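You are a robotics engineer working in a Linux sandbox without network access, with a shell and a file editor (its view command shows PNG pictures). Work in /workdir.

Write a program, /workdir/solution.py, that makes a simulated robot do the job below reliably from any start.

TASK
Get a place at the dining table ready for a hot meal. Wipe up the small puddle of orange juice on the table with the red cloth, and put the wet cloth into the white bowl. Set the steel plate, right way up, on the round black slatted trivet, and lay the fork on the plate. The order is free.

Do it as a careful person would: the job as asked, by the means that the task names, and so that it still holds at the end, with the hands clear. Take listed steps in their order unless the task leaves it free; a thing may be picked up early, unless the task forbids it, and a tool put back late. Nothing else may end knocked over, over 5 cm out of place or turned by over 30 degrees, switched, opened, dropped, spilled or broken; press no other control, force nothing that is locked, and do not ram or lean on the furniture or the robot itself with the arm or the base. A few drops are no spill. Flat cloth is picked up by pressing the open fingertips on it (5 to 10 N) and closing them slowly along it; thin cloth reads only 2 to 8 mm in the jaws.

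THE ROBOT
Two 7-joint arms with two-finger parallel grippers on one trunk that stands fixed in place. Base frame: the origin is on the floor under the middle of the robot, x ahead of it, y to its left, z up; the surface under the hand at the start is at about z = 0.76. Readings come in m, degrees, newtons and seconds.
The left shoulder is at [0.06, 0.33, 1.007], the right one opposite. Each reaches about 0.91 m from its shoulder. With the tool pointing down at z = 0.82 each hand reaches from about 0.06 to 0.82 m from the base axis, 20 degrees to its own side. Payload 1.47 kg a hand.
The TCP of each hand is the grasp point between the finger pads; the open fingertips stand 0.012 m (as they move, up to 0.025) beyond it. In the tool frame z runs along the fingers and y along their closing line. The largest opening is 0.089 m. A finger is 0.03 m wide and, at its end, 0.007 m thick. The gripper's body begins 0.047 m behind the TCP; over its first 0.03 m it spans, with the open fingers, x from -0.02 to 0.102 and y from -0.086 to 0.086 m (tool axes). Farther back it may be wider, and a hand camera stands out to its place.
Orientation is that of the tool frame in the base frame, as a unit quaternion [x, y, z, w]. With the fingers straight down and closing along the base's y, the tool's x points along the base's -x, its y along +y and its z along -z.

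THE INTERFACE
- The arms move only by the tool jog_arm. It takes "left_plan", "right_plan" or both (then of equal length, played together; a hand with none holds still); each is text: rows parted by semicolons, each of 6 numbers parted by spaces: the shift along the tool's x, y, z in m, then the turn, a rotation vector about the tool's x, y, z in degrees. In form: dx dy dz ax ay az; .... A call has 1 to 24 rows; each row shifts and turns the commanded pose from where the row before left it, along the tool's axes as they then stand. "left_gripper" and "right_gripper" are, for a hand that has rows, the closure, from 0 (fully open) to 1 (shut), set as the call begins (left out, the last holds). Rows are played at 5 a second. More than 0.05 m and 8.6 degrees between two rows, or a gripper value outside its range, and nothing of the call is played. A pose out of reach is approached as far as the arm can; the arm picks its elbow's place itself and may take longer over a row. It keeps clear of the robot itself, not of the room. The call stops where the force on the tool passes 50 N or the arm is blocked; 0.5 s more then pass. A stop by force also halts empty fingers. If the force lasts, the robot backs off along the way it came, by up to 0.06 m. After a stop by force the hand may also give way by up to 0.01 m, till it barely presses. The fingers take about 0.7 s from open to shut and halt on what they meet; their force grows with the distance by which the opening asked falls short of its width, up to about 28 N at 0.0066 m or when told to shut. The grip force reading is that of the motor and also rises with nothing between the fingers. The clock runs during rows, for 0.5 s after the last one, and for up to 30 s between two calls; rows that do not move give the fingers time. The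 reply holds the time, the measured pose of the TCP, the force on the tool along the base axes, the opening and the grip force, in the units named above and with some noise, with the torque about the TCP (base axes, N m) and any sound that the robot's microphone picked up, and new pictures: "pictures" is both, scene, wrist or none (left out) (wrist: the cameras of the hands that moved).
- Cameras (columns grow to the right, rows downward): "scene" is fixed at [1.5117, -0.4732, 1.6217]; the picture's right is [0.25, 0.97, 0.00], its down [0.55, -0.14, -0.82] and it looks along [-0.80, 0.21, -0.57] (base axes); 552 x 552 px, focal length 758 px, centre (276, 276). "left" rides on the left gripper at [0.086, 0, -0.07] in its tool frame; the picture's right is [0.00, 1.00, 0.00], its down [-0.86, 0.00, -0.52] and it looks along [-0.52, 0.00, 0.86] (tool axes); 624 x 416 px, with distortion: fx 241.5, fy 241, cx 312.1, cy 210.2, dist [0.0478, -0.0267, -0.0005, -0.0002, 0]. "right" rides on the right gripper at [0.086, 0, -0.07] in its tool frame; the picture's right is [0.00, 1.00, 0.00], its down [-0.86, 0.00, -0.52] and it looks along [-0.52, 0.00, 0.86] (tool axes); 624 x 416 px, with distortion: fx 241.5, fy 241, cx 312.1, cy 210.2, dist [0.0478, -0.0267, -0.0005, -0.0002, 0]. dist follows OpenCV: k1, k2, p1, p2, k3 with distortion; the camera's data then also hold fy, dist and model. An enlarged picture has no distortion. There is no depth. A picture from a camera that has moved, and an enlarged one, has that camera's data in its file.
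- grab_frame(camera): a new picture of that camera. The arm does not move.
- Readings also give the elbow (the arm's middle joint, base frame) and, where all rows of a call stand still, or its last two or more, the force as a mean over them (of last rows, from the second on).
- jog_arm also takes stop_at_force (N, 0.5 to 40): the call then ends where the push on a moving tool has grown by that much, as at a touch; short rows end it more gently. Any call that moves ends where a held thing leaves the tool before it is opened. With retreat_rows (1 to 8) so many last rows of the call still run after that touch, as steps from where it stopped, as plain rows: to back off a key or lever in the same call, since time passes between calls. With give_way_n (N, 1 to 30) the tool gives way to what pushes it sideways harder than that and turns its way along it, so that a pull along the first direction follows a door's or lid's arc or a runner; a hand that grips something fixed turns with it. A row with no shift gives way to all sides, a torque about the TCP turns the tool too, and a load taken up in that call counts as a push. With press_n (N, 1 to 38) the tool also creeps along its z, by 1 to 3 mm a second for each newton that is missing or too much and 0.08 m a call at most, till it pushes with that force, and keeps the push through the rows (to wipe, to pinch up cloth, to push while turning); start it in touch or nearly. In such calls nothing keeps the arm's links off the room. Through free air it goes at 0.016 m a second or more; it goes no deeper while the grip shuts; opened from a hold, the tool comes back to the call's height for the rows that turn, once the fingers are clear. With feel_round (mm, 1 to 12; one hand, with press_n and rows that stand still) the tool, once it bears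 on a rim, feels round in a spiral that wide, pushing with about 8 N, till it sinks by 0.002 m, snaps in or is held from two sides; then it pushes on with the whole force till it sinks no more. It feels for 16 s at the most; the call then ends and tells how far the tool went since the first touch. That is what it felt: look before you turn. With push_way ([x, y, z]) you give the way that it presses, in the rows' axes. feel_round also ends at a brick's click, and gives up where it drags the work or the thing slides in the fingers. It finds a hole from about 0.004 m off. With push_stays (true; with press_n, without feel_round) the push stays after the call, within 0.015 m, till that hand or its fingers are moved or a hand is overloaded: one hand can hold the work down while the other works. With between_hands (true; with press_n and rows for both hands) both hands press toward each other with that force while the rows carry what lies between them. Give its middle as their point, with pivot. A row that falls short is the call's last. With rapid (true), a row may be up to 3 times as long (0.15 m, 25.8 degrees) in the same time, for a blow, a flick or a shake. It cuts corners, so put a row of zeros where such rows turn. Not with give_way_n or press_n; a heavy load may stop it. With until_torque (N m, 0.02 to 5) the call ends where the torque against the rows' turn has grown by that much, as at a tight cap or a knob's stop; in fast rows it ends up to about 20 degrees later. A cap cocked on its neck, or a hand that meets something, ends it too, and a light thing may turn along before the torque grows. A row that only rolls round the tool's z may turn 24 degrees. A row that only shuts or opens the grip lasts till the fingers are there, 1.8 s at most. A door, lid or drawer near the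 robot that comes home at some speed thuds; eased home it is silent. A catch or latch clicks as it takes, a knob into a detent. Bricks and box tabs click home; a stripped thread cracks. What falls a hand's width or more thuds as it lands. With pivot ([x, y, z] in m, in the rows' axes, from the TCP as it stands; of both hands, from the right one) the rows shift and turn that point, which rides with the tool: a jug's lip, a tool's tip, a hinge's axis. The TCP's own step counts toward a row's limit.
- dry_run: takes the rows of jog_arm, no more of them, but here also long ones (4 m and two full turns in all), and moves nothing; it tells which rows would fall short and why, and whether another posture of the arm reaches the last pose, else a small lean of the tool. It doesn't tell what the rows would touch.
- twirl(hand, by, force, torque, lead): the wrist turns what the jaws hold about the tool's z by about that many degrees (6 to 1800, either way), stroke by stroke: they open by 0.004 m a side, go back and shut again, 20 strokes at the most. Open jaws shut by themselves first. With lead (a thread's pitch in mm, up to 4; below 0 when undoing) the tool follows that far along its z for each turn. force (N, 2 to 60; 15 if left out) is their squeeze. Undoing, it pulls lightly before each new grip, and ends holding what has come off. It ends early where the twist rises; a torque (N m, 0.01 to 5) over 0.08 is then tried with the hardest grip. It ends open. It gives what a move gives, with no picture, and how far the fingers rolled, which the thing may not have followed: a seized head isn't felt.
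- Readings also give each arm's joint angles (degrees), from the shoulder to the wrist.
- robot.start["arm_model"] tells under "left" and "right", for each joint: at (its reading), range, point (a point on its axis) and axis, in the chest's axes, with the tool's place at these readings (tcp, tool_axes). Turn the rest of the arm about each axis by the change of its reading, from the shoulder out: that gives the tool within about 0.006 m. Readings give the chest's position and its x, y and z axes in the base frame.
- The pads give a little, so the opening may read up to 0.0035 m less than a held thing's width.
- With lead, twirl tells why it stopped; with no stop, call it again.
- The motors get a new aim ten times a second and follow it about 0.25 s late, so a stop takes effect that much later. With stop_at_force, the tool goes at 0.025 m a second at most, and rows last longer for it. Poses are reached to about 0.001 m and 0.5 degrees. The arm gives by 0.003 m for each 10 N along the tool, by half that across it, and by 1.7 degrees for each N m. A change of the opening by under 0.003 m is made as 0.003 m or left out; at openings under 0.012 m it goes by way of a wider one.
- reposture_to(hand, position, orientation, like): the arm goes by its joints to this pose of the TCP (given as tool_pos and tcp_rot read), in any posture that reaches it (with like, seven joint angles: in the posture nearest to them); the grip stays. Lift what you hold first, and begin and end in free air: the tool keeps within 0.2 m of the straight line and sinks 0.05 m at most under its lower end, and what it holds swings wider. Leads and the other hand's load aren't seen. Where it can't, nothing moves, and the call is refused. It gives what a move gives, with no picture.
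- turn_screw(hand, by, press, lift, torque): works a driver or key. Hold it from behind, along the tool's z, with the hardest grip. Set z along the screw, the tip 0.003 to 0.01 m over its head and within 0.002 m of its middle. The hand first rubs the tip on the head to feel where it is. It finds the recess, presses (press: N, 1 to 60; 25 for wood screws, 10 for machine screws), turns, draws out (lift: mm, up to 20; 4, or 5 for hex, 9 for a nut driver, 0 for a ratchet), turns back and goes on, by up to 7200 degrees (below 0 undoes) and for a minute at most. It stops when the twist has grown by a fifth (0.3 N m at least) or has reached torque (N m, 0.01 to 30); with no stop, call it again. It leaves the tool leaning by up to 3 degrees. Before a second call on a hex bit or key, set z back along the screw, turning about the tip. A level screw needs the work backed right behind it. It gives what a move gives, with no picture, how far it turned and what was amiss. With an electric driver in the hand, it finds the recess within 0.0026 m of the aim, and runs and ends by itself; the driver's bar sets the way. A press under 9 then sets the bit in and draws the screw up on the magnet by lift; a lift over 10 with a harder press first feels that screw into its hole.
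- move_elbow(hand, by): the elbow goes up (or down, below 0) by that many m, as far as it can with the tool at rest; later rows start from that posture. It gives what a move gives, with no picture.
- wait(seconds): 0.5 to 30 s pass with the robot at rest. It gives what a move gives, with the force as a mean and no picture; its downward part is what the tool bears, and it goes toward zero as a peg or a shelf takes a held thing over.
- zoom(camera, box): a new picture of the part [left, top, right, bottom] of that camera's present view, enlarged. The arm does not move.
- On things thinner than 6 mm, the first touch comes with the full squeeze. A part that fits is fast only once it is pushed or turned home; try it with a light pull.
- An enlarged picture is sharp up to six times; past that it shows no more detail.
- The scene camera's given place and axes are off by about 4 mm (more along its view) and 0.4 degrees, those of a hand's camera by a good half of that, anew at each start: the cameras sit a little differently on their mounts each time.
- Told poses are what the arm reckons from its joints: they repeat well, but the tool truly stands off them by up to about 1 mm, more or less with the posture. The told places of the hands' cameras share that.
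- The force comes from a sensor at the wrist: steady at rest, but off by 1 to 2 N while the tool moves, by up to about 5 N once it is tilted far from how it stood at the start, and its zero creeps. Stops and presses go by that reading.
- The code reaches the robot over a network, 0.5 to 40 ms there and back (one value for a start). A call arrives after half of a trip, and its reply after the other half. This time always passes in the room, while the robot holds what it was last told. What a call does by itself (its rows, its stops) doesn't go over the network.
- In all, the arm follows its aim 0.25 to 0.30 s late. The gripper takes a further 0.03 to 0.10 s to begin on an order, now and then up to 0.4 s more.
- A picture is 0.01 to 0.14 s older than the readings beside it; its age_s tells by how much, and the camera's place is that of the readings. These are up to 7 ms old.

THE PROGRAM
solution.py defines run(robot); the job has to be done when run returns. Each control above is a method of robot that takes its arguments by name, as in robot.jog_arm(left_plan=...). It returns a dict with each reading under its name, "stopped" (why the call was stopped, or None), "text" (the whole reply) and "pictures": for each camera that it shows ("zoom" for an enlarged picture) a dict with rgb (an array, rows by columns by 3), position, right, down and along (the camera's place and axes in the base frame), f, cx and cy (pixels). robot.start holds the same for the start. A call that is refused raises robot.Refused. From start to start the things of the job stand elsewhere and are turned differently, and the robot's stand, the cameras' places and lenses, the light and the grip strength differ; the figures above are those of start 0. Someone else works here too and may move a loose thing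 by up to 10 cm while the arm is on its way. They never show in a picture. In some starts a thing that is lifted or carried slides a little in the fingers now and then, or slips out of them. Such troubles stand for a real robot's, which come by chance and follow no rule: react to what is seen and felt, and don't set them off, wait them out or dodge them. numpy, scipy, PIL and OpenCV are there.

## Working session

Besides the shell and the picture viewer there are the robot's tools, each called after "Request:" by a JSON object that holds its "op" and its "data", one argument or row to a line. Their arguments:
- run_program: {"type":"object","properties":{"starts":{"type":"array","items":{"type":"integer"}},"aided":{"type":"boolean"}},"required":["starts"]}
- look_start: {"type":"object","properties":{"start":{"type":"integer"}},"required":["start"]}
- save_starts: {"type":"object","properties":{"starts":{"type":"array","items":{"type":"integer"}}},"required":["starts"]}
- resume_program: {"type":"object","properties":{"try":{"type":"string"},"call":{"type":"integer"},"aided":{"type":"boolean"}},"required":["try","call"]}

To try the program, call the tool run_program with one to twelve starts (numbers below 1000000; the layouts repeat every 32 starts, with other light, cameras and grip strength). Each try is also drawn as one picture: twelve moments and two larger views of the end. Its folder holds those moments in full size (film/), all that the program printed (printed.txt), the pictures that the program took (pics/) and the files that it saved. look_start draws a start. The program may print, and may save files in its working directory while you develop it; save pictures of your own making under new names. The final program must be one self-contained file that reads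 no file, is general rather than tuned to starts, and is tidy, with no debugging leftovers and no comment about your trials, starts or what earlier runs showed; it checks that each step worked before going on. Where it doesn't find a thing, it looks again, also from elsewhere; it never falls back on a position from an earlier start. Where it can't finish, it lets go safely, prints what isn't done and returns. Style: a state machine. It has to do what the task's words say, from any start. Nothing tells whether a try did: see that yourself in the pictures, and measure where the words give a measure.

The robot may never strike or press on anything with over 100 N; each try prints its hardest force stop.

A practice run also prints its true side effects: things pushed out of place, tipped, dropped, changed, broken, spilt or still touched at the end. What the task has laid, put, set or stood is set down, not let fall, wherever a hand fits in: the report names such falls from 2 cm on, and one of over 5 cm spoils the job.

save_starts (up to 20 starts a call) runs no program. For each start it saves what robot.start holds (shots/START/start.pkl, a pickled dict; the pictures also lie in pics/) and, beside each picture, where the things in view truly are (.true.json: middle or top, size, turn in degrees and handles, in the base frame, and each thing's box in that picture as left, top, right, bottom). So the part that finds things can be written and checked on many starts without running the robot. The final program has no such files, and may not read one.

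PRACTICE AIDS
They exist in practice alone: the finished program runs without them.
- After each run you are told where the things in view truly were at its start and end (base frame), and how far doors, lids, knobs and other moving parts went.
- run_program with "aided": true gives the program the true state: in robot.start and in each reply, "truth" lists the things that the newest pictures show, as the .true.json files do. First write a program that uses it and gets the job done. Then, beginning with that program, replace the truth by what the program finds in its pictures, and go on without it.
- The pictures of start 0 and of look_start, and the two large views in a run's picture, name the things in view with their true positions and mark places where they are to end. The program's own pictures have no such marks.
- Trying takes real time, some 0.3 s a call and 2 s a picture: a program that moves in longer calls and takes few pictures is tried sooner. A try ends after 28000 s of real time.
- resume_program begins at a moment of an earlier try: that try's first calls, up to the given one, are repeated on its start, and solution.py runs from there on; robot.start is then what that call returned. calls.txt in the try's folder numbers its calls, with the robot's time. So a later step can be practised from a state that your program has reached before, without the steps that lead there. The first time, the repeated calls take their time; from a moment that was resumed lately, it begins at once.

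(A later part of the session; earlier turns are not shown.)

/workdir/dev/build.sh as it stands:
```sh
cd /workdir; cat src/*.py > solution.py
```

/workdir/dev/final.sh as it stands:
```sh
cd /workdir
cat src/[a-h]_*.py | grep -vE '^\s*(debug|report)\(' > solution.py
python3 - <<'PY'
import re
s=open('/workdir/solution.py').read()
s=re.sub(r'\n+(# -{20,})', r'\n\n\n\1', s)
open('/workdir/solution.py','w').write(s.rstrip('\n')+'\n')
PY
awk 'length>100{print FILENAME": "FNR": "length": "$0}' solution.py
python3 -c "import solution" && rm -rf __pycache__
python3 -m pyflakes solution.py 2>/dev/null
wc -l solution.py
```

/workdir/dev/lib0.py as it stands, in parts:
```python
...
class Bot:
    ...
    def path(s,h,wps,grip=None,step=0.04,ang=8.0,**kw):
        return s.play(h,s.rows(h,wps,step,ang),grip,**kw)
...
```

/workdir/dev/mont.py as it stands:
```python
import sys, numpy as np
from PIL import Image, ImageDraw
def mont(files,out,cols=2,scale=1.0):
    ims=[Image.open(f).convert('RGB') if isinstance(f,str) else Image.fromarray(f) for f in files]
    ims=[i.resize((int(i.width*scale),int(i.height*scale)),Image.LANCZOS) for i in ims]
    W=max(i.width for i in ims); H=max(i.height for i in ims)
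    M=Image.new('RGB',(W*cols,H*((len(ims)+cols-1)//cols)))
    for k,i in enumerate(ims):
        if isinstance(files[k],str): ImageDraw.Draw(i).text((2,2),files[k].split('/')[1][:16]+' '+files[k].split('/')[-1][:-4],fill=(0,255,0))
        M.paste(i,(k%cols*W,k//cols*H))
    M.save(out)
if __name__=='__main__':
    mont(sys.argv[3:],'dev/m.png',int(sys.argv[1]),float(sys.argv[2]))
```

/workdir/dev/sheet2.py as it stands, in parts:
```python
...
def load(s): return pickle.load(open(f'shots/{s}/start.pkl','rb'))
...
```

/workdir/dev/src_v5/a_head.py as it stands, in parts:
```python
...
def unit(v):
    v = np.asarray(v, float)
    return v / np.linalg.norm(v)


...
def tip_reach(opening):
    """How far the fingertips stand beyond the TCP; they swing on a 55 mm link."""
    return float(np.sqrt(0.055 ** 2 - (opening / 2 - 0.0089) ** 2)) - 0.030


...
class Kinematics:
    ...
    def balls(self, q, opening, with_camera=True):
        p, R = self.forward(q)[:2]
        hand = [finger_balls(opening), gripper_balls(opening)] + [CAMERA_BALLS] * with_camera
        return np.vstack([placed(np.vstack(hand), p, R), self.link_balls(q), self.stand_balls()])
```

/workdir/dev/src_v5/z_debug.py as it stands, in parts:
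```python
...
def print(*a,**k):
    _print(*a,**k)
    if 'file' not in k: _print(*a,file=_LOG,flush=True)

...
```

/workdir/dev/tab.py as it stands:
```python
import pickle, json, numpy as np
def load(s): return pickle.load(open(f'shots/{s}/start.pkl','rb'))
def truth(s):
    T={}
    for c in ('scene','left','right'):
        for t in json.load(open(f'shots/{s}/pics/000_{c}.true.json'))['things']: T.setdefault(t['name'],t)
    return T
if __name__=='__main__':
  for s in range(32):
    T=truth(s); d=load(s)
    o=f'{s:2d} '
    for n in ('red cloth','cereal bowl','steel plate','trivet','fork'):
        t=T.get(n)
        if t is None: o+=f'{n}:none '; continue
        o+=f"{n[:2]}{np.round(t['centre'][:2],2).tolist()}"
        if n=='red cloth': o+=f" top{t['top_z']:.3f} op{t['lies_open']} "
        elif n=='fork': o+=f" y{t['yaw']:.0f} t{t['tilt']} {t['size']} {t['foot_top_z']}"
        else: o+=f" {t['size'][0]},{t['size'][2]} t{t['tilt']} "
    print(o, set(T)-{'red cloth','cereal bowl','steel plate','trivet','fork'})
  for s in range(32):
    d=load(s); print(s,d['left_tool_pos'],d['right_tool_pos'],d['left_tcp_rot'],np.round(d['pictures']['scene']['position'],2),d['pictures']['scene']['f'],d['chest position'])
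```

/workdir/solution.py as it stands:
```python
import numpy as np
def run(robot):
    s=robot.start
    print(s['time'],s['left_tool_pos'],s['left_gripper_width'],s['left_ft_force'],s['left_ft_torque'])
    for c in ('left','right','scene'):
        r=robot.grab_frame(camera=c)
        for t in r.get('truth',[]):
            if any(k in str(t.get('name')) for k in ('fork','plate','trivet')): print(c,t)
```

Request:
{"op": "resume_program", "data": {
  "try": "033_start339",
  "call": 54,
  "aided": true
}}

```text
start 339: the program ran to its end; ended at 59 s after 3 calls; force stops 0; side effects: table fork is still touched; picture: runs/034_start339/film.png
truly, at the start (base frame, m): red cloth middle [0.908, -0.151, 0.773], its own corners [[0.857, -0.02, 0.763], [0.831, -0.169, 0.766], [0.851, -0.243, 0.783], [0.966, -0.049, 0.781]], 51% lying open; cereal bowl middle [0.65, -0.29, 0.794], turned -90.0 degrees; steel plate middle [0.395, -0.141, 0.774], turned 162.0 degrees; trivet middle [0.37, 0.17, 0.769], turned -90.0 degrees; fork middle [0.706, 0.086, 0.771], turned 176.0 degrees; lid middle [0.749, 0.274, 0.771], turned -44.0 degrees
truly, at the end (base frame, m): red cloth middle [0.908, -0.151, 0.773], its own corners [[0.857, -0.02, 0.763], [0.831, -0.169, 0.766], [0.851, -0.243, 0.783], [0.966, -0.049, 0.781]], 51% lying open; cereal bowl middle [0.65, -0.29, 0.794], turned -90.0 degrees; steel plate middle [0.369, 0.172, 0.792], turned 178.0 degrees; trivet middle [0.37, 0.17, 0.769], turned -90.0 degrees; fork middle [0.632, 0.087, 0.771], turned -179.0 degrees; lid middle [0.749, 0.274, 0.771], turned -44.0 degrees; toothpick tube middle [0.763, 0.289, 0.771], turned -44.0 degrees; bag of snacks middle [0.797, 0.404, 0.792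]
58.8 [0.7078, 0.0877, 0.7877] 0.0112 [-0.3, 0.0, 0.4] [-0.02, 0.03, 0.02]
left {'name': 'steel plate', 'centre': [0.369, 0.172, 0.792], 'size': [0.23, 0.23, 0.027], 'yaw': 178.0, 'tilt': 0, 'foot_top_z': [0.778, 0.805]}
left {'name': 'trivet', 'centre': [0.37, 0.17, 0.769], 'size': [0.18, 0.18, 0.018], 'yaw': -90.0, 'tilt': 0, 'foot_top_z': [0.76, 0.778]}
left {'name': 'fork', 'centre': [0.632, 0.087, 0.771], 'size': [0.195, 0.025, 0.022], 'yaw': -179.0, 'tilt': 1, 'foot_top_z': [0.76, 0.782], 'handles': [[0.659, 0.087, 0.767]]}
right {'name': 'steel plate', 'centre': [0.369, 0.172, 0.792], 'size': [0.23, 0.23, 0.027], 'yaw': 178.0, 'tilt': 0, 'foot_top_z': [0.778, 0.805]}
right {'name': 'trivet', 'centre': [0.37, 0.17, 0.769], 'size': [0.18, 0.18, 0.018], 'yaw': -90.0, 'tilt': 0, 'foot_top_z': [0.76, 0.778]}
right {'name': 'fork', 'centre': [0.632, 0.087, 0.771], 'size': [0.195, 0.025, 0.022], 'yaw': -179.0, 'tilt': 1, 'foot_top_z': [0.76, 0.782], 'handles': [[0.659, 0.087, 0.767]]}
scene {'name': 'steel plate', 'centre': [0.369, 0.172, 0.792], 'size': [0.23, 0.23, 0.027], 'yaw': 178.0, 'tilt': 0, 'foot_top_z': [0.778, 0.805]}
scene {'name': 'trivet', 'centre': [0.37, 0.17, 0.769], 'size': [0.18, 0.18, 0.018], 'yaw': -90.0, 'tilt': 0, 'foot_top_z': [0.76, 0.778]}
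scene {'name': 'fork', 'centre': [0.632, 0.087, 0.771], 'size': [0.195, 0.025, 0.022], 'yaw': -179.0, 'tilt': 1, 'foot_top_z': [0.76, 0.782], 'handles': [[0.659, 0.087, 0.767]]}
```

Request:
{"op": "resume_program", "data": {
  "try": "033_start339",
  "call": 55,
  "aided": true
}}

```text
start 339: the program ran to its end; ended at 61 s after 3 calls; force stops 0; side effects: table fork is still touched; steel plate does not stay where it was left; table fork does not stay where it was left; picture: runs/035_start339/film.png
truly, at the start (base frame, m): red cloth middle [0.908, -0.151, 0.773], its own corners [[0.857, -0.02, 0.763], [0.831, -0.169, 0.766], [0.851, -0.243, 0.783], [0.966, -0.049, 0.781]], 51% lying open; cereal bowl middle [0.65, -0.29, 0.794], turned -90.0 degrees; steel plate middle [0.395, -0.141, 0.774], turned 162.0 degrees; trivet middle [0.37, 0.17, 0.769], turned -90.0 degrees; fork middle [0.706, 0.086, 0.771], turned 176.0 degrees; lid middle [0.749, 0.274, 0.771], turned -44.0 degrees
truly, at the end (base frame, m): red cloth middle [0.908, -0.151, 0.773], its own corners [[0.857, -0.02, 0.763], [0.831, -0.169, 0.766], [0.851, -0.243, 0.783], [0.966, -0.049, 0.781]], 51% lying open; cereal bowl middle [0.65, -0.29, 0.794], turned -90.0 degrees; steel plate middle [0.348, 0.186, 0.799], turned 176.0 degrees; trivet middle [0.37, 0.17, 0.769], turned -90.0 degrees; fork middle [0.521, 0.117, 0.824], turned 180.0 degrees; lid middle [0.749, 0.274, 0.771], turned -44.0 degrees; toothpick tube middle [0.763, 0.289, 0.771], turned -44.0 degrees; bag of snacks middle [0.797, 0.404, 0.792]
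61.4 [0.5977, 0.1163, 0.8501] 0.0112 [-0.1, -0.1, -1.2] [-0.02, -0.16, 0.0]
left {'name': 'steel plate', 'centre': [0.348, 0.186, 0.799], 'size': [0.23, 0.23, 0.027], 'yaw': 176.0, 'tilt': 7, 'foot_top_z': [0.766, 0.833]}
left {'name': 'trivet', 'centre': [0.37, 0.17, 0.769], 'size': [0.18, 0.18, 0.018], 'yaw': -90.0, 'tilt': 0, 'foot_top_z': [0.76, 0.778]}
left {'name': 'fork', 'centre': [0.521, 0.117, 0.824], 'size': [0.195, 0.025, 0.022], 'yaw': 180.0, 'tilt': 9, 'foot_top_z': [0.799, 0.848], 'handles': [[0.549, 0.117, 0.824]]}
right {'name': 'steel plate', 'centre': [0.348, 0.186, 0.799], 'size': [0.23, 0.23, 0.027], 'yaw': 176.0, 'tilt': 7, 'foot_top_z': [0.766, 0.833]}
right {'name': 'trivet', 'centre': [0.37, 0.17, 0.769], 'size': [0.18, 0.18, 0.018], 'yaw': -90.0, 'tilt': 0, 'foot_top_z': [0.76, 0.778]}
right {'name': 'fork', 'centre': [0.521, 0.117, 0.824], 'size': [0.195, 0.025, 0.022], 'yaw': 180.0, 'tilt': 9, 'foot_top_z': [0.799, 0.849], 'handles': [[0.549, 0.117, 0.824]]}
scene {'name': 'steel plate', 'centre': [0.348, 0.186, 0.799], 'size': [0.23, 0.23, 0.027], 'yaw': 176.0, 'tilt': 7, 'foot_top_z': [0.766, 0.833]}
scene {'name': 'trivet', 'centre': [0.37, 0.17, 0.769], 'size': [0.18, 0.18, 0.018], 'yaw': -90.0, 'tilt': 0, 'foot_top_z': [0.76, 0.778]}
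scene {'name': 'fork', 'centre': [0.521, 0.117, 0.824], 'size': [0.195, 0.025, 0.022], 'yaw': 180.0, 'tilt': 9, 'foot_top_z': [0.799, 0.849], 'handles': [[0.549, 0.117, 0.824]]}
```

```bash
cd /workdir && sh dev/final.sh; d=runs/033_start333; ls $d/pics | grep png | tr '\n' ' ' | cut -c1-1500; echo; sed -n 44,80p $d/calls.txt | tr '\n' ';'
```

```text
1712 solution.py
000_left.png 000_right.png 000_scene.png 006_right.png 007_left.png 008_scene.png 009_zoom.png 013_right.png 014_left.png 015_scene.png 023_right.png 024_left.png 025_scene.png 027_right.png 028_left.png 029_scene.png 031_right.png 032_left.png 033_scene.png 043_right.png 044_left.png 045_scene.png 046_zoom.png 047_zoom.png 048_zoom.png 049_zoom.png 053_left.png 054_zoom.png 059_left.png 069_right.png 070_left.png 071_scene.png 073_right.png 074_left.png 075_scene.png 084_right.png 085_left.png 086_scene.png 087_zoom.png 088_zoom.png 089_zoom.png 090_zoom.png 094_right.png 095_left.png 096_scene.png 104_right.png 105_left.png 106_scene.png 108_right.png 109_left.png 110_scene.png 120_right.png 121_left.png 122_scene.png 123_zoom.png 124_zoom.png 125_zoom.png 126_zoom.png 129_right.png 134_right.png 135_left.png 136_scene.png 151_right.png 152_left.png 153_scene.png 154_zoom.png 155_zoom.png 156_zoom.png 158_right.png 159_left.png 160_scene.png 169_right.png 170_left.png 171_scene.png 172_zoom.png 173_zoom.png 174_zoom.png 175_zoom.png 178_right.png 

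44 53.1 s reposture_to;45 54.5 s jog_arm;46 54.5 s grab_frame;47 54.5 s zoom;48 57.9 s jog_arm;49 59.8 s reposture_to;50 62.4 s jog_arm;51 62.4 s grab_frame;52 63.4 s jog_arm;53 65.4 s jog_arm;54 66.8 s jog_arm;55 67.8 s jog_arm;56 70.1 s jog_arm;57 71.7 s jog_arm;58 74.0 s jog_arm;59 74.1 s grab_frame;60 74.1 s grab_frame;61 74.2 s grab_frame;62 75.7 s jog_arm;63 75.7 s grab_frame;64 75.8 s grab_frame;65 75.8 s grab_frame;66 79.0 s jog_arm;67 80.3 s jog_arm;68 81.7 s jog_arm;69 83.4 s jog_arm;70 86.0 s reposture_to;71 87.3 s jog_arm;72 87.3 s grab_frame;73 87.4 s grab_frame;74 87.4 s grab_frame;75 87.5 s zoom;76 87.5 s zoom;77 87.5 s zoom;78 88.7 s zoom;79 94.5 s reposture_to;80 96.2 s jog_arm;
```

```bash
cd /workdir && d=runs/033_start333/pics; python3 dev/mont.py 4 0.7 $d/045_scene.png $d/059_left.png $d/069_right.png $d/070_left.png $d/071_scene.png $d/074_left.png $d/075_scene.png $d/086_scene.png; cat > solution.py <<'E'
import numpy as np
def run(robot):
    s=robot.start
    print(s['time'],s['left_tool_pos'],s['left_gripper_width'],s['left_ft_force'],s['left_ft_torque'])
    for c in ('left','right','scene'):
        r=robot.grab_frame(camera=c)
    for t in r.get('truth',[]):
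        if any(k in str(t.get('name')) for k in ('fork','plate')): print(c,t)
E
```

```text
(no output)
```

View /workdir/dev/m.png

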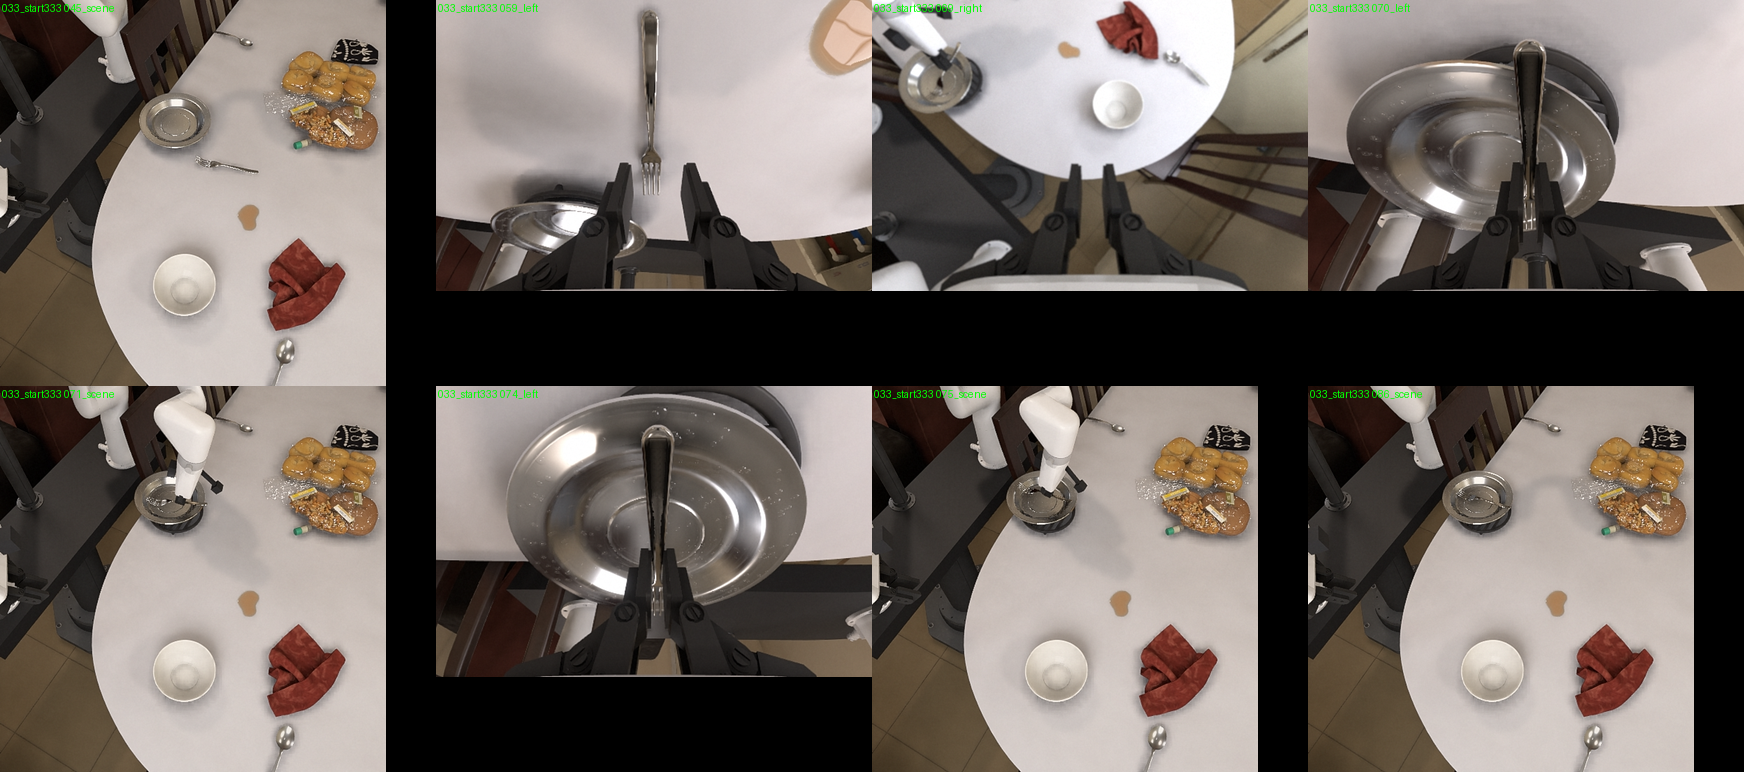

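Request:
{"op": "resume_program", "data": {
  "try": "033_start333",
  "call": 56,
  "aided": true
}}

```text
start 333: the program ran to its end; ended at 70 s after 3 calls; force stops 0; side effects: table fork is still touched; picture: runs/036_start333/film.png
truly, at the start (base frame, m): red cloth middle [0.908, -0.151, 0.773], its own corners [[0.857, -0.02, 0.763], [0.831, -0.169, 0.766], [0.851, -0.243, 0.783], [0.966, -0.049, 0.781]], 51% lying open; cereal bowl middle [0.65, -0.29, 0.794], turned -90.0 degrees; steel plate middle [0.423, -0.149, 0.774], turned -144.0 degrees; trivet middle [0.37, 0.17, 0.769], turned -90.0 degrees; fork middle [0.584, 0.103, 0.771], turned -164.0 degrees
truly, at the end (base frame, m): red cloth middle [0.908, -0.151, 0.773], its own corners [[0.857, -0.02, 0.763], [0.831, -0.169, 0.766], [0.851, -0.243, 0.783], [0.966, -0.049, 0.781]], 51% lying open; cereal bowl middle [0.65, -0.29, 0.794], turned -90.0 degrees; steel plate middle [0.371, 0.167, 0.792], turned -145.0 degrees; trivet middle [0.37, 0.17, 0.769], turned -90.0 degrees; fork middle [0.585, 0.101, 0.771], turned -164.0 degrees; lid middle [0.749, 0.274, 0.771], turned -44.0 degrees; toothpick tube middle [0.763, 0.289, 0.771], turned -44.0 degrees; bag of snacks middle [0.797, 0.404, 0.792]
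70.1 [0.6002, 0.1049, 0.7878] 0.0088 [-1.1, 0.6, 1.6] [-0.04, -0.07, 0.02]
scene {'name': 'steel plate', 'centre': [0.371, 0.167, 0.792], 'size': [0.23, 0.23, 0.027], 'yaw': -145.0, 'tilt': 0, 'foot_top_z': [0.778, 0.805]}
scene {'name': 'fork', 'centre': [0.585, 0.101, 0.771], 'size': [0.195, 0.025, 0.022], 'yaw': -164.0, 'tilt': 0, 'foot_top_z': [0.76, 0.782], 'handles': [[0.611, 0.108, 0.767]]}
```

Request:
{"op": "resume_program", "data": {
  "try": "033_start333",
  "call": 57,
  "aided": true
}}

```text
start 333: the program ran to its end; ended at 72 s after 3 calls; force stops 0; side effects: table fork is still touched; picture: runs/037_start333/film.png
truly, at the start (base frame, m): red cloth middle [0.908, -0.151, 0.773], its own corners [[0.857, -0.02, 0.763], [0.831, -0.169, 0.766], [0.851, -0.243, 0.783], [0.966, -0.049, 0.781]], 51% lying open; cereal bowl middle [0.65, -0.29, 0.794], turned -90.0 degrees; steel plate middle [0.423, -0.149, 0.774], turned -144.0 degrees; trivet middle [0.37, 0.17, 0.769], turned -90.0 degrees; fork middle [0.584, 0.103, 0.771], turned -164.0 degrees
truly, at the end (base frame, m): red cloth middle [0.908, -0.151, 0.773], its own corners [[0.857, -0.02, 0.763], [0.831, -0.169, 0.766], [0.851, -0.243, 0.783], [0.966, -0.049, 0.781]], 51% lying open; cereal bowl middle [0.65, -0.29, 0.794], turned -90.0 degrees; steel plate middle [0.371, 0.167, 0.792], turned -145.0 degrees; trivet middle [0.37, 0.17, 0.769], turned -90.0 degrees; fork middle [0.59, 0.099, 0.833], turned -164.0 degrees; lid middle [0.749, 0.274, 0.771], turned -44.0 degrees; toothpick tube middle [0.763, 0.289, 0.771], turned -44.0 degrees; bag of snacks middle [0.797, 0.404, 0.792]
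71.7 [0.6058, 0.1033, 0.8498] 0.0088 [-0.5, 0.0, -0.9] [0.01, -0.07, 0.0]
scene {'name': 'steel plate', 'centre': [0.371, 0.167, 0.792], 'size': [0.23, 0.23, 0.027], 'yaw': -145.0, 'tilt': 0, 'foot_top_z': [0.778, 0.805]}
scene {'name': 'fork', 'centre': [0.59, 0.099, 0.833], 'size': [0.195, 0.025, 0.022], 'yaw': -164.0, 'tilt': 0, 'foot_top_z': [0.822, 0.844], 'handles': [[0.617, 0.107, 0.829]]}
```

Request:
{"op": "resume_program", "data": {
  "try": "033_start333",
  "call": 58,
  "aided": true
}}

```text
start 333: the program ran to its end; ended at 74 s after 3 calls; force stops 0; side effects: table fork is still touched; picture: runs/038_start333/film.png
truly, at the start (base frame, m): red cloth middle [0.908, -0.151, 0.773], its own corners [[0.857, -0.02, 0.763], [0.831, -0.169, 0.766], [0.851, -0.243, 0.783], [0.966, -0.049, 0.781]], 51% lying open; cereal bowl middle [0.65, -0.29, 0.794], turned -90.0 degrees; steel plate middle [0.423, -0.149, 0.774], turned -144.0 degrees; trivet middle [0.37, 0.17, 0.769], turned -90.0 degrees; fork middle [0.584, 0.103, 0.771], turned -164.0 degrees
truly, at the end (base frame, m): red cloth middle [0.908, -0.151, 0.773], its own corners [[0.857, -0.02, 0.763], [0.831, -0.169, 0.766], [0.851, -0.243, 0.783], [0.966, -0.049, 0.781]], 51% lying open; cereal bowl middle [0.65, -0.29, 0.794], turned -90.0 degrees; steel plate middle [0.371, 0.167, 0.792], turned -145.0 degrees; fork middle [0.378, 0.166, 0.834], turned -164.0 degrees; lid middle [0.749, 0.274, 0.771], turned -44.0 degrees; toothpick tube middle [0.763, 0.289, 0.771], turned -44.0 degrees
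74.0 [0.3938, 0.1704, 0.8511] 0.0088 [-0.4, 0.3, -0.3] [-0.03, -0.08, 0.01]
scene {'name': 'steel plate', 'centre': [0.371, 0.167, 0.792], 'size': [0.23, 0.23, 0.027], 'yaw': -145.0, 'tilt': 0, 'foot_top_z': [0.778, 0.805]}
scene {'name': 'fork', 'centre': [0.378, 0.166, 0.834], 'size': [0.195, 0.025, 0.022], 'yaw': -164.0, 'tilt': 0, 'foot_top_z': [0.823, 0.845], 'handles': [[0.404, 0.174, 0.83]]}
```

```bash
cd /workdir && ls runs/038_start333/pics; d=runs/038_start333/pics; python3 dev/mont.py 3 0.7 $(ls $d/*.png | tail -3) runs/033_start333/pics/070_left.png runs/033_start333/pics/069_right.png runs/033_start333/pics/071_scene.png; python3 -c "
import json
for f in ['runs/033_start333/pics/070_left.json']+sorted(__import__('glob').glob('runs/038_start333/pics/*left.json')): print(f,json.load(open(f))['position'])"; cat runs/038_start333/calls.txt | tail -8
```

```text
072_left.json
072_left.png
073_right.json
073_right.png
074_scene.json
074_scene.png
runs/033_start333/pics/070_left.json [0.4891, 0.1965, 0.9029]
runs/038_start333/pics/072_left.json [0.4887, 0.1963, 0.9036]
54 66.8 s jog_arm
55 67.8 s jog_arm
56 70.1 s jog_arm
57 71.7 s jog_arm
58 74.0 s jog_arm
59 74.1 s grab_frame
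60 74.1 s grab_frame
61 74.2 s grab_frame
```

View /workdir/dev/m.png

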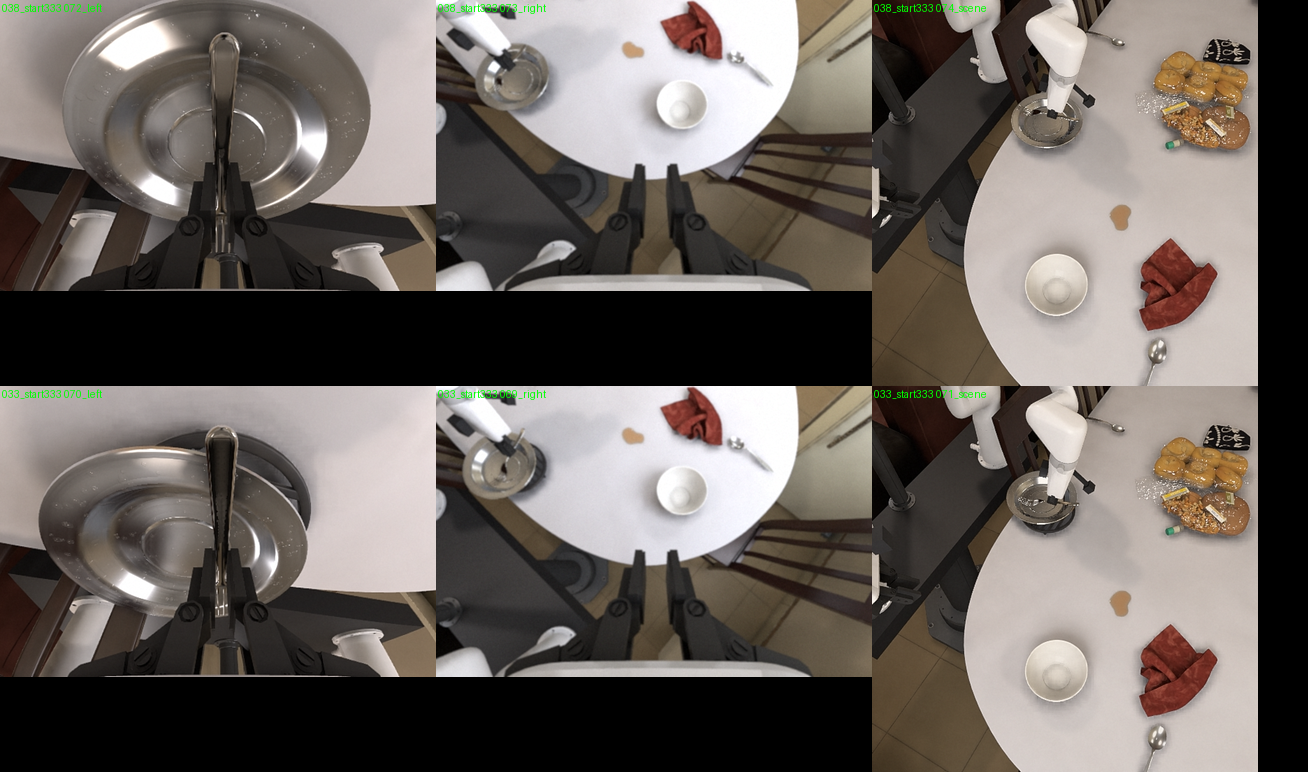

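```bash
cd /workdir && sh dev/final.sh; ls -d runs/*/ | wc -l; for d in runs/*/; do if [ -f $d/log.txt ] && grep -q "lay_fork" $d/log.txt; then echo -n "$(basename $d) "; fi; done; echo; grep -A12 "take_fork" runs/032_start29/log.txt | head -40; cat dev/geo.py | head -30; cat dev/ed.py; cat dev/fault.py; cat dev/faults.py
```

```text
1712 solution.py
146
016_start192 016_start193 016_start194 016_start195 016_start196 016_start197 016_start198 016_start199 017_start200 017_start201 017_start202 017_start203 017_start204 017_start205 017_start206 017_start207 017_start208 017_start210 017_start211 018_start212 018_start213 018_start214 018_start215 018_start216 018_start217 018_start241 018_start243 023_start218 023_start219 023_start220 023_start221 023_start222 023_start223 023_start226 023_start273 024_start211 025_start10 025_start15 025_start16 025_start18 025_start20 025_start24 025_start26 025_start3 025_start6 025_start7 025_start8 025_start9 026_start1 026_start12 026_start13 026_start22 026_start28 026_start30 026_start5 026_start7 029_start1 029_start21 029_start30 029_start325 029_start7 030_start1 030_start14 030_start17 030_start2 030_start29 030_start31 030_start9 
   8.4 s  take_fork
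   FAULT push
   . fit left [0.719 0.141 0.76 ] 264.4798 0.0000 0.6832 1
   . push left 0.0700
  27.1 s  survey
   . bare right 1.0000
   . bare left 1.0000
   . bare scene 1.0000
   . rough plate [ 0.393 -0.104  0.786] 0.6246
   . rough trivet [0.378 0.169 0.777] 0.6025
   . rough bowl [ 0.654 -0.287  0.827] 0.6386
   . fit left [0.715 0.147 0.76 ] 269.3112 0.0000 0.5385 1
   . plate [ 0.391 -0.106  0.786] trivet [0.373 0.17  0.777] bowl [ 0.653 -0.29   0.827] fork (array([0.715, 0.147, 0.76 ]), 269) cloth (array([ 0.906, -0.143]), 0.0274) puddle (array([ 0.712, -0.022]), 0.00337) dry False in False
--
  33.0 s  take_fork
   . fit left [0.714 0.141 0.76 ] 267.0796 0.0000 0.6662 1
  40.0 s  drag_fork
   . drag left [0.722 0.138 0.787] [ 0.48  -0.139 -0.866]
   . touch [0.722 0.138 0.787] [0.723 0.138 0.79 ] w0.0000 F[ 0.6 -0.6  0.5] g22.4 m73 q[16. 41.  0.]
   . drawn [0.639 0.161 0.789] w0.0000 F[ 3.4 -1.   5.6] g22.6 m57 q[16. 30.  0.]
  52.7 s  survey
   . bare right 1.0000
   . bare left 1.0000
   . bare scene 1.0000
   . rough plate [ 0.393 -0.104  0.786] 0.6240
   . rough trivet [0.378 0.169 0.777] 0.6062
   . rough bowl [ 0.654 -0.287  0.827] 0.6371
import numpy as np, cv2
def project(pic, P):
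    P=np.asarray(P,float); d=P-np.asarray(pic['position'])
    z=d@np.asarray(pic['along']); z=np.where(z>1e-3,z,np.nan)
    x=d@np.asarray(pic['right'])/z; y=d@np.asarray(pic['down'])/z
    if pic.get('dist') is not None:
        k1,k2,p1,p2,k3=pic['dist']; r2=x*x+y*y
        r2=np.where(r2<2.9,r2,np.nan)
        g=1+r2*(k1+r2*(k2+r2*k3))
        x,y=x*g+2*p1*x*y+p2*(r2+2*x*x), y*g+p1*(r2+2*y*y)+2*p2*x*y
    return np.stack([pic['cx']+pic['f']*x, pic['cy']+pic.get('fy',pic['f'])*y],-1)
def ortho(pic,z,x0,x1,y0,y1,res):
    X,Y=np.meshgrid(np.arange(x0,x1,res),np.arange(y0,y1,res),indexing='ij')
    uv=np.nan_to_num(project(pic,np.stack([X,Y,np.full_like(X,z)],-1)),nan=-1e4).astype(np.float32)-0.5
    return cv2.remap(pic['rgb'],uv[...,0],uv[...,1],cv2.INTER_LINEAR)
def loadpic(path):
    import json
    from PIL import Image
    p=json.load(open(path[:-4]+'.json')); p={k:(np.array(v) if isinstance(v,list) else v) for k,v in p.items()}
    p['rgb']=np.array(Image.open(path).convert('RGB')); return p
def sub(f,a,b,n=1):
    s=open(f).read(); assert s.count(a)>=1,(f,a); open(f,'w').write(s.replace(a,b,n))
def cut(f,a,b,new):
    s=open(f).read(); i=s.index(a); j=s.index(b,i) if b else len(s); open(f,'w').write(s[:i]+new+s[j:])
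# usage: fault.py start:name ...
import sys,os; sys.path.insert(0,'dev'); from tab import truth
os.system('sh dev/build.sh')
F=[(truth(int(a.split(':')[0])%32)['steel plate']['centre'],a.split(':')[1]) for a in sys.argv[1:]]
open('solution.py','a').write(f'\nFAULTS={[(list(map(float,c)),n) for c,n in F]}\n'+open('dev/faults.py').read())

class Faulty(Job):
    done=False
    def survey(self):
        r=super().survey()
        t=self.rig.robot.grab_frame(camera='scene')['truth']; t=t['things'] if isinstance(t,dict) else t
        debug('TRUTH',[(x['name'],x['centre'],x.get('yaw'),x.get('tilt')) for x in t if x['name'] in('steel plate','trivet','fork','cereal bowl')]); return r
    def once(self,*names):
        if not self.done and FAULT in names:
            self.done=True; print('   FAULT',FAULT); return True
    def drop(self,w=0.03):
        self.hand.grip(w)
        if isinstance(self.hold,ForkHold): self.scene.fork_hint=at(self.hand.pose[0],TABLE)
        self.hold=None; raise StepFailed('dropped on purpose')
    def take_fork(self):
        global AWKWARD
        if self.once('push'):
            s=self.scene; s.inspect_fork(); f=s.fork
            if f is None: self.done=False; raise StepFailed('gone')
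            hand,(over,press,drawn)=plan_drag(s); self.hand=hand
            hand.travel(*over,opening=0.0); hand.go(moved(press,0.03*UP)); hand.feel(moved(press,-0.005*UP),force=3)
            p,R=hand.pose; way=unit(press[0]-drawn[0])
            for d in np.arange(0.08,-0.01,-0.01):
                if hand.follow([(p+d*way,R)],hand.joints): break
            debug('push',hand.side,d)
            hand.go(*[(p,R)]*8,(p+d*way,R),step=0.008,press_n=6,push_way=(R.T@-UP).tolist()); hand.shift(0.05*UP,step=0.01)
            s.fork_hint=f.centre+d*way; self.force=True
            return self.survey
        if getattr(self,'force',False) or self.once('drag'):
            self.force=False; self.scene.inspect_fork()
            if self.scene.fork is not None:
                self.tries["the fork is not on the plate"]=99; return self.drag_fork
            self.force=True
        return super().take_fork()
    def lay_fork(self):
        s,h,(fork,grasp)=self.scene,self.hand,self.hold
        if self.once('side'):
            low=carrying(grasp,fork,fork._replace(centre=fork_lift(s,fork)[1].centre+0.02*UP))
            c=fork_lift(s,fork)[1].centre+0.028*UP
            for sg in (1,-1):
                P=turned(low,c,turn(heading(fork.angle),sg*50))
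                if h.follow([low,P],h.joints): break
            h.go(low,P); self.drop()
        if self.once('high'):
            p,R=h.pose; c=fork_lift(s,fork)[-1].centre
            h.go(turned((p+0.03*UP,R),c,turn(heading(fork.angle),35))); self.drop()
        if self.once('rim','rim2','rim3'):
            d={'rim':0.075,'rim2':0.11,'rim3':0.055}[FAULT]
            c=s.plate+d*unit(at(fork.centre-s.plate,0))+0.02*UP
            h.go(carrying(grasp,fork,fork._replace(centre=c))); self.drop()
        return super().lay_fork()
    def set_plate(self):
        s,h=self.scene,self.hand
        if self.once('p_half','p_off','p_near','p_3','p_8'):
            d={'p_half':0.12,'p_off':0.05,'p_near':0.17,'p_3':0.02,'p_8':0.08}[FAULT]
            c=at(s.trivet+d*unit(at(s.plate-s.trivet,0)),plate_carry_height(s))
            h.go(rim_pose(c,self.hold,CARRY_SLOPE,RIM_GRIP),step=0.02); h.grip(0.06); self.drop(0.06)
        return super().set_plate()
    def wipe(self):
        s,h=self.scene,self.hand
        if self.once('c_puddle'):
            h.go((at(s.puddle.centre,h.pose[0][2]),h.leaning(s.puddle.centre,22))); self.drop(0.05)
        if self.once('c_here'): self.drop(0.05)
        return super().wipe()
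    def stow_cloth(self):
        s,h=self.scene,self.hand
        if self.once('c_rim','c_rim2','c_in'):
            d={'c_rim':0.075,'c_rim2':0.11,'c_in':0.03}[FAULT]
            h.go(moved(plan_stow(s,h,self.hold.hang)[0],d*unit(at(at(s.puddle.centre,0)-at(s.bowl,0),0)))); self.drop(0.05)
        return super().stow_cloth()

def run(robot):
    global FAULT
    t=robot.start['truth']; t=t['things'] if isinstance(t,dict) else t
    p=[x['centre'] for x in t if x['name']=='steel plate'][0]
    FAULT=min(FAULTS,key=lambda f:gap(f[0],p))[1]
    job=Faulty(robot)
    if FAULT in('push','drag','none'):
        for i in (0,2,3): job.tries[job.goals()[i].complaint]=99
    if FAULT=='forkfirst': job.tries["the plate is not on the trivet"]=4
    if FAULT=='nomargin':
        for h in job.rig.hands.values(): h.parked_balls[:,3]-=ARM_MARGIN
    job.run()
```

```bash
cd /workdir && grep -h "\. fork Fork" runs/023_start22*/log.txt runs/016_start19[23]/log.txt | head -5; cat > dev/t26.py <<'E'
# dataset of held-fork pictures from earlier debug runs
from common import *
import pickle,re
out=[]
for d in sorted(glob.glob('runs/0[123]*')):
    if not(os.path.exists(d+'/log.txt') and os.path.exists(d+'/balls.pkl')): continue
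    log=open(d+'/log.txt').read()
    if 'FAULT' in log: continue
    holds=[]; last=None
    for line in log.splitlines():
        m=re.search(r'\. fork Fork.* (left|right) \((.*)\)\s*$',line)
        if m: last=(m.group(1),eval(m.group(2)))
        if 'lay_fork' in line: holds.append(last)
    if len(holds)!=1 or holds[0] is None: continue
    side,hold=holds[0]
    fs=[f for f in sorted(glob.glob(d+'/pics/*.png'),key=lambda f:int(os.path.basename(f).split('_')[0])) if not os.path.basename(f).startswith('000')]
    B=pickle.load(open(d+'/balls.pkl','rb'))
    for i,(f,(cam,b)) in enumerate(zip(fs,B)):
        if cam!=side or 'zoom' in f: continue
        fb=b[np.isclose(b[:,3],0.009)]; fb=fb[:16] if side=='right' else fb[16:]
        w=np.linalg.norm(fb[0,:3]-fb[8,:3])-0.01; z=fb[:,2].mean()
        if 0.004<w<0.0135 and 0.82<z<0.87:
            R=fb[4,:3]-fb[0,:3],fb[8,:3]-fb[0,:3],fb[0,:3]-fb[1,:3]; R=np.column_stack([unit(r) for r in R])
            if R[2,2]>-0.6: continue
            p=fb[[0,4,8,12],:3].mean(0)-(tip_reach(w)-0.008)*R[:,2]
            j=i-(side=='left')
            out.append(dict(run=d,side=side,hold=hold,w=w,pose=(p,R),files=fs[j:j+3],balls=B[j:j+3])); print(d,side,hold,round(w,4),p,os.path.basename(f)); break
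pickle.dump(out,open('dev/t26.pkl','wb'))
E
python3 dev/t26.py
```

```text
   . fork Fork(centre=array([ 0.74 , -0.276,  0.76 ]), angle=np.float64(126.33997572745737), pitch=np.float64(0.0), roll=0) right (-0.008, 0, 0, -1)
   . fork Fork(centre=array([0.721, 0.14 , 0.76 ]), angle=np.float64(264.51628802844755), pitch=np.float64(0.0), roll=0) left (-0.008, 0, 7, 1)
   . fork Fork(centre=array([ 0.537, -0.231,  0.76 ]), angle=np.float64(34.448878787602666), pitch=np.float64(0.0), roll=0) right (-0.008, 0, 0, 1)
   . fork Fork(centre=array([0.773, 0.052, 0.76 ]), angle=np.float64(209.5956487578424), pitch=np.float64(0.0), roll=0) right (-0.008, 34, 0, -1)
   . fork Fork(centre=array([0.69 , 0.069, 0.76 ]), angle=np.float64(210.19625030232245), pitch=np.float64(0.0), roll=0) left (-0.008, 12, 0, 1)
runs/016_start192 right (0, 0, -1) 0.0084 [0.531 0.093 0.849] 069_right.png
runs/016_start193 left (0, -7, -1) 0.0089 [0.394 0.155 0.852] 068_left.png
runs/016_start194 left (12, 7, 1) 0.0075 [0.362 0.191 0.853] 070_left.png
runs/016_start195 left (0, 0, -1) 0.0088 [0.369 0.192 0.85 ] 071_left.png
runs/016_start196 right (0, 0, 1) 0.0085 [0.396 0.177 0.852] 073_right.png
runs/016_start197 right (0, 0, -1) 0.0085 [0.54  0.083 0.85 ] 094_right.png
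runs/016_start198 left (0, 0, 1) 0.0084 [0.393 0.124 0.85 ] 071_left.png
runs/016_start199 left (12, 0, 1) 0.0076 [0.361 0.223 0.852] 068_left.png
runs/017_start200 left (0, 0, 1) 0.0083 [0.366 0.181 0.85 ] 071_left.png
runs/017_start201 left (-12, 7, 1) 0.0085 [0.356 0.162 0.854] 068_left.png
runs/017_start202 left (-12, 0, -1) 0.0086 [0.399 0.227 0.853] 071_left.png
runs/017_start203 left (-12, 0, -1) 0.0083 [0.402 0.232 0.854] 068_left.png
runs/017_start204 left (-12, 7, 1) 0.0083 [0.355 0.153 0.853] 092_left.png
runs/017_start205 left (0, -7, 1) 0.0085 [0.393 0.169 0.851] 071_left.png
runs/017_start206 left (12, -7, -1) 0.0076 [0.383 0.191 0.854] 084_left.png
runs/017_start207 right (0, 0, -1) 0.0084 [0.367 0.196 0.851] 071_right.png
runs/017_start208 right (0, 0, -1) 0.0083 [0.544 0.054 0.85 ] 070_right.png
runs/017_start210 right (0, 0, 1) 0.0086 [0.527 0.059 0.85 ] 070_right.png
runs/018_start212 right (-0.008, 0, 0, 1) 0.0084 [0.369 0.136 0.85 ] 071_right.png
runs/018_start213 right (-0.008, 0, 0, 1) 0.0085 [0.512 0.056 0.849] 069_right.png
runs/018_start214 left (-0.008, -12, 7, 1) 0.0088 [0.349 0.154 0.853] 069_left.png
runs/018_start215 left (-0.008, 0, 0, 1) 0.0079 [0.377 0.131 0.848] 096_left.png
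runs/018_start216 right (-0.008, 0, 0, 1) 0.0084 [0.378 0.149 0.85 ] 068_right.png
runs/018_start217 left (-0.008, 0, 7, 1) 0.0087 [0.352 0.166 0.852] 070_left.png
runs/018_start243 left (-0.008, 12, 0, -1) 0.0082 [0.374 0.189 0.852] 068_left.png
runs/023_start218 right (-0.008, 0, 0, 1) 0.0084 [0.372 0.142 0.848] 129_right.png
runs/023_start219 left (-0.008, -12, 0, 1) 0.0088 [0.359 0.107 0.85 ] 197_left.png
runs/023_start220 right (-0.008, 0, 0, -1) 0.0081 [0.528 0.05  0.849] 069_right.png
runs/023_start221 left (-0.008, 0, 7, 1) 0.0084 [0.345 0.167 0.849] 071_left.png
runs/023_start222 right (-0.008, 0, 0, 1) 0.0083 [0.501 0.049 0.849] 067_right.png
runs/023_start223 left (-0.008, 12, 0, 1) 0.0079 [0.381 0.133 0.849] 104_left.png
runs/023_start226 left (-0.008, 24, 7, 1) 0.0077 [0.367 0.179 0.853] 068_left.png
runs/024_start211 left (-0.008, -12, 0, -1) 0.0087 [0.402 0.171 0.831] 201_left.png
runs/029_start21 right (-0.008, 12, 7, 1) 0.0086 [ 0.301 -0.218  0.835] 019_right.png
runs/029_start30 right (-0.008, 12, 7, 1) 0.008 [ 0.294 -0.218  0.835] 017_right.png
runs/029_start325 right (-0.008, 0, 0, -1) 0.0079 [0.54  0.084 0.849] 095_scene.png
runs/029_start7 left (-0.008, 0, 0, 1) 0.0084 [ 0.391 -0.119  0.829] 028_right.png
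runs/030_start1 left (-0.008, 0, 0, -1) 0.0082 [ 0.423 -0.148  0.831] 027_right.png
runs/030_start2 left (-0.008, 24, 7, 1) 0.0077 [0.367 0.183 0.854] 056_left.png
```

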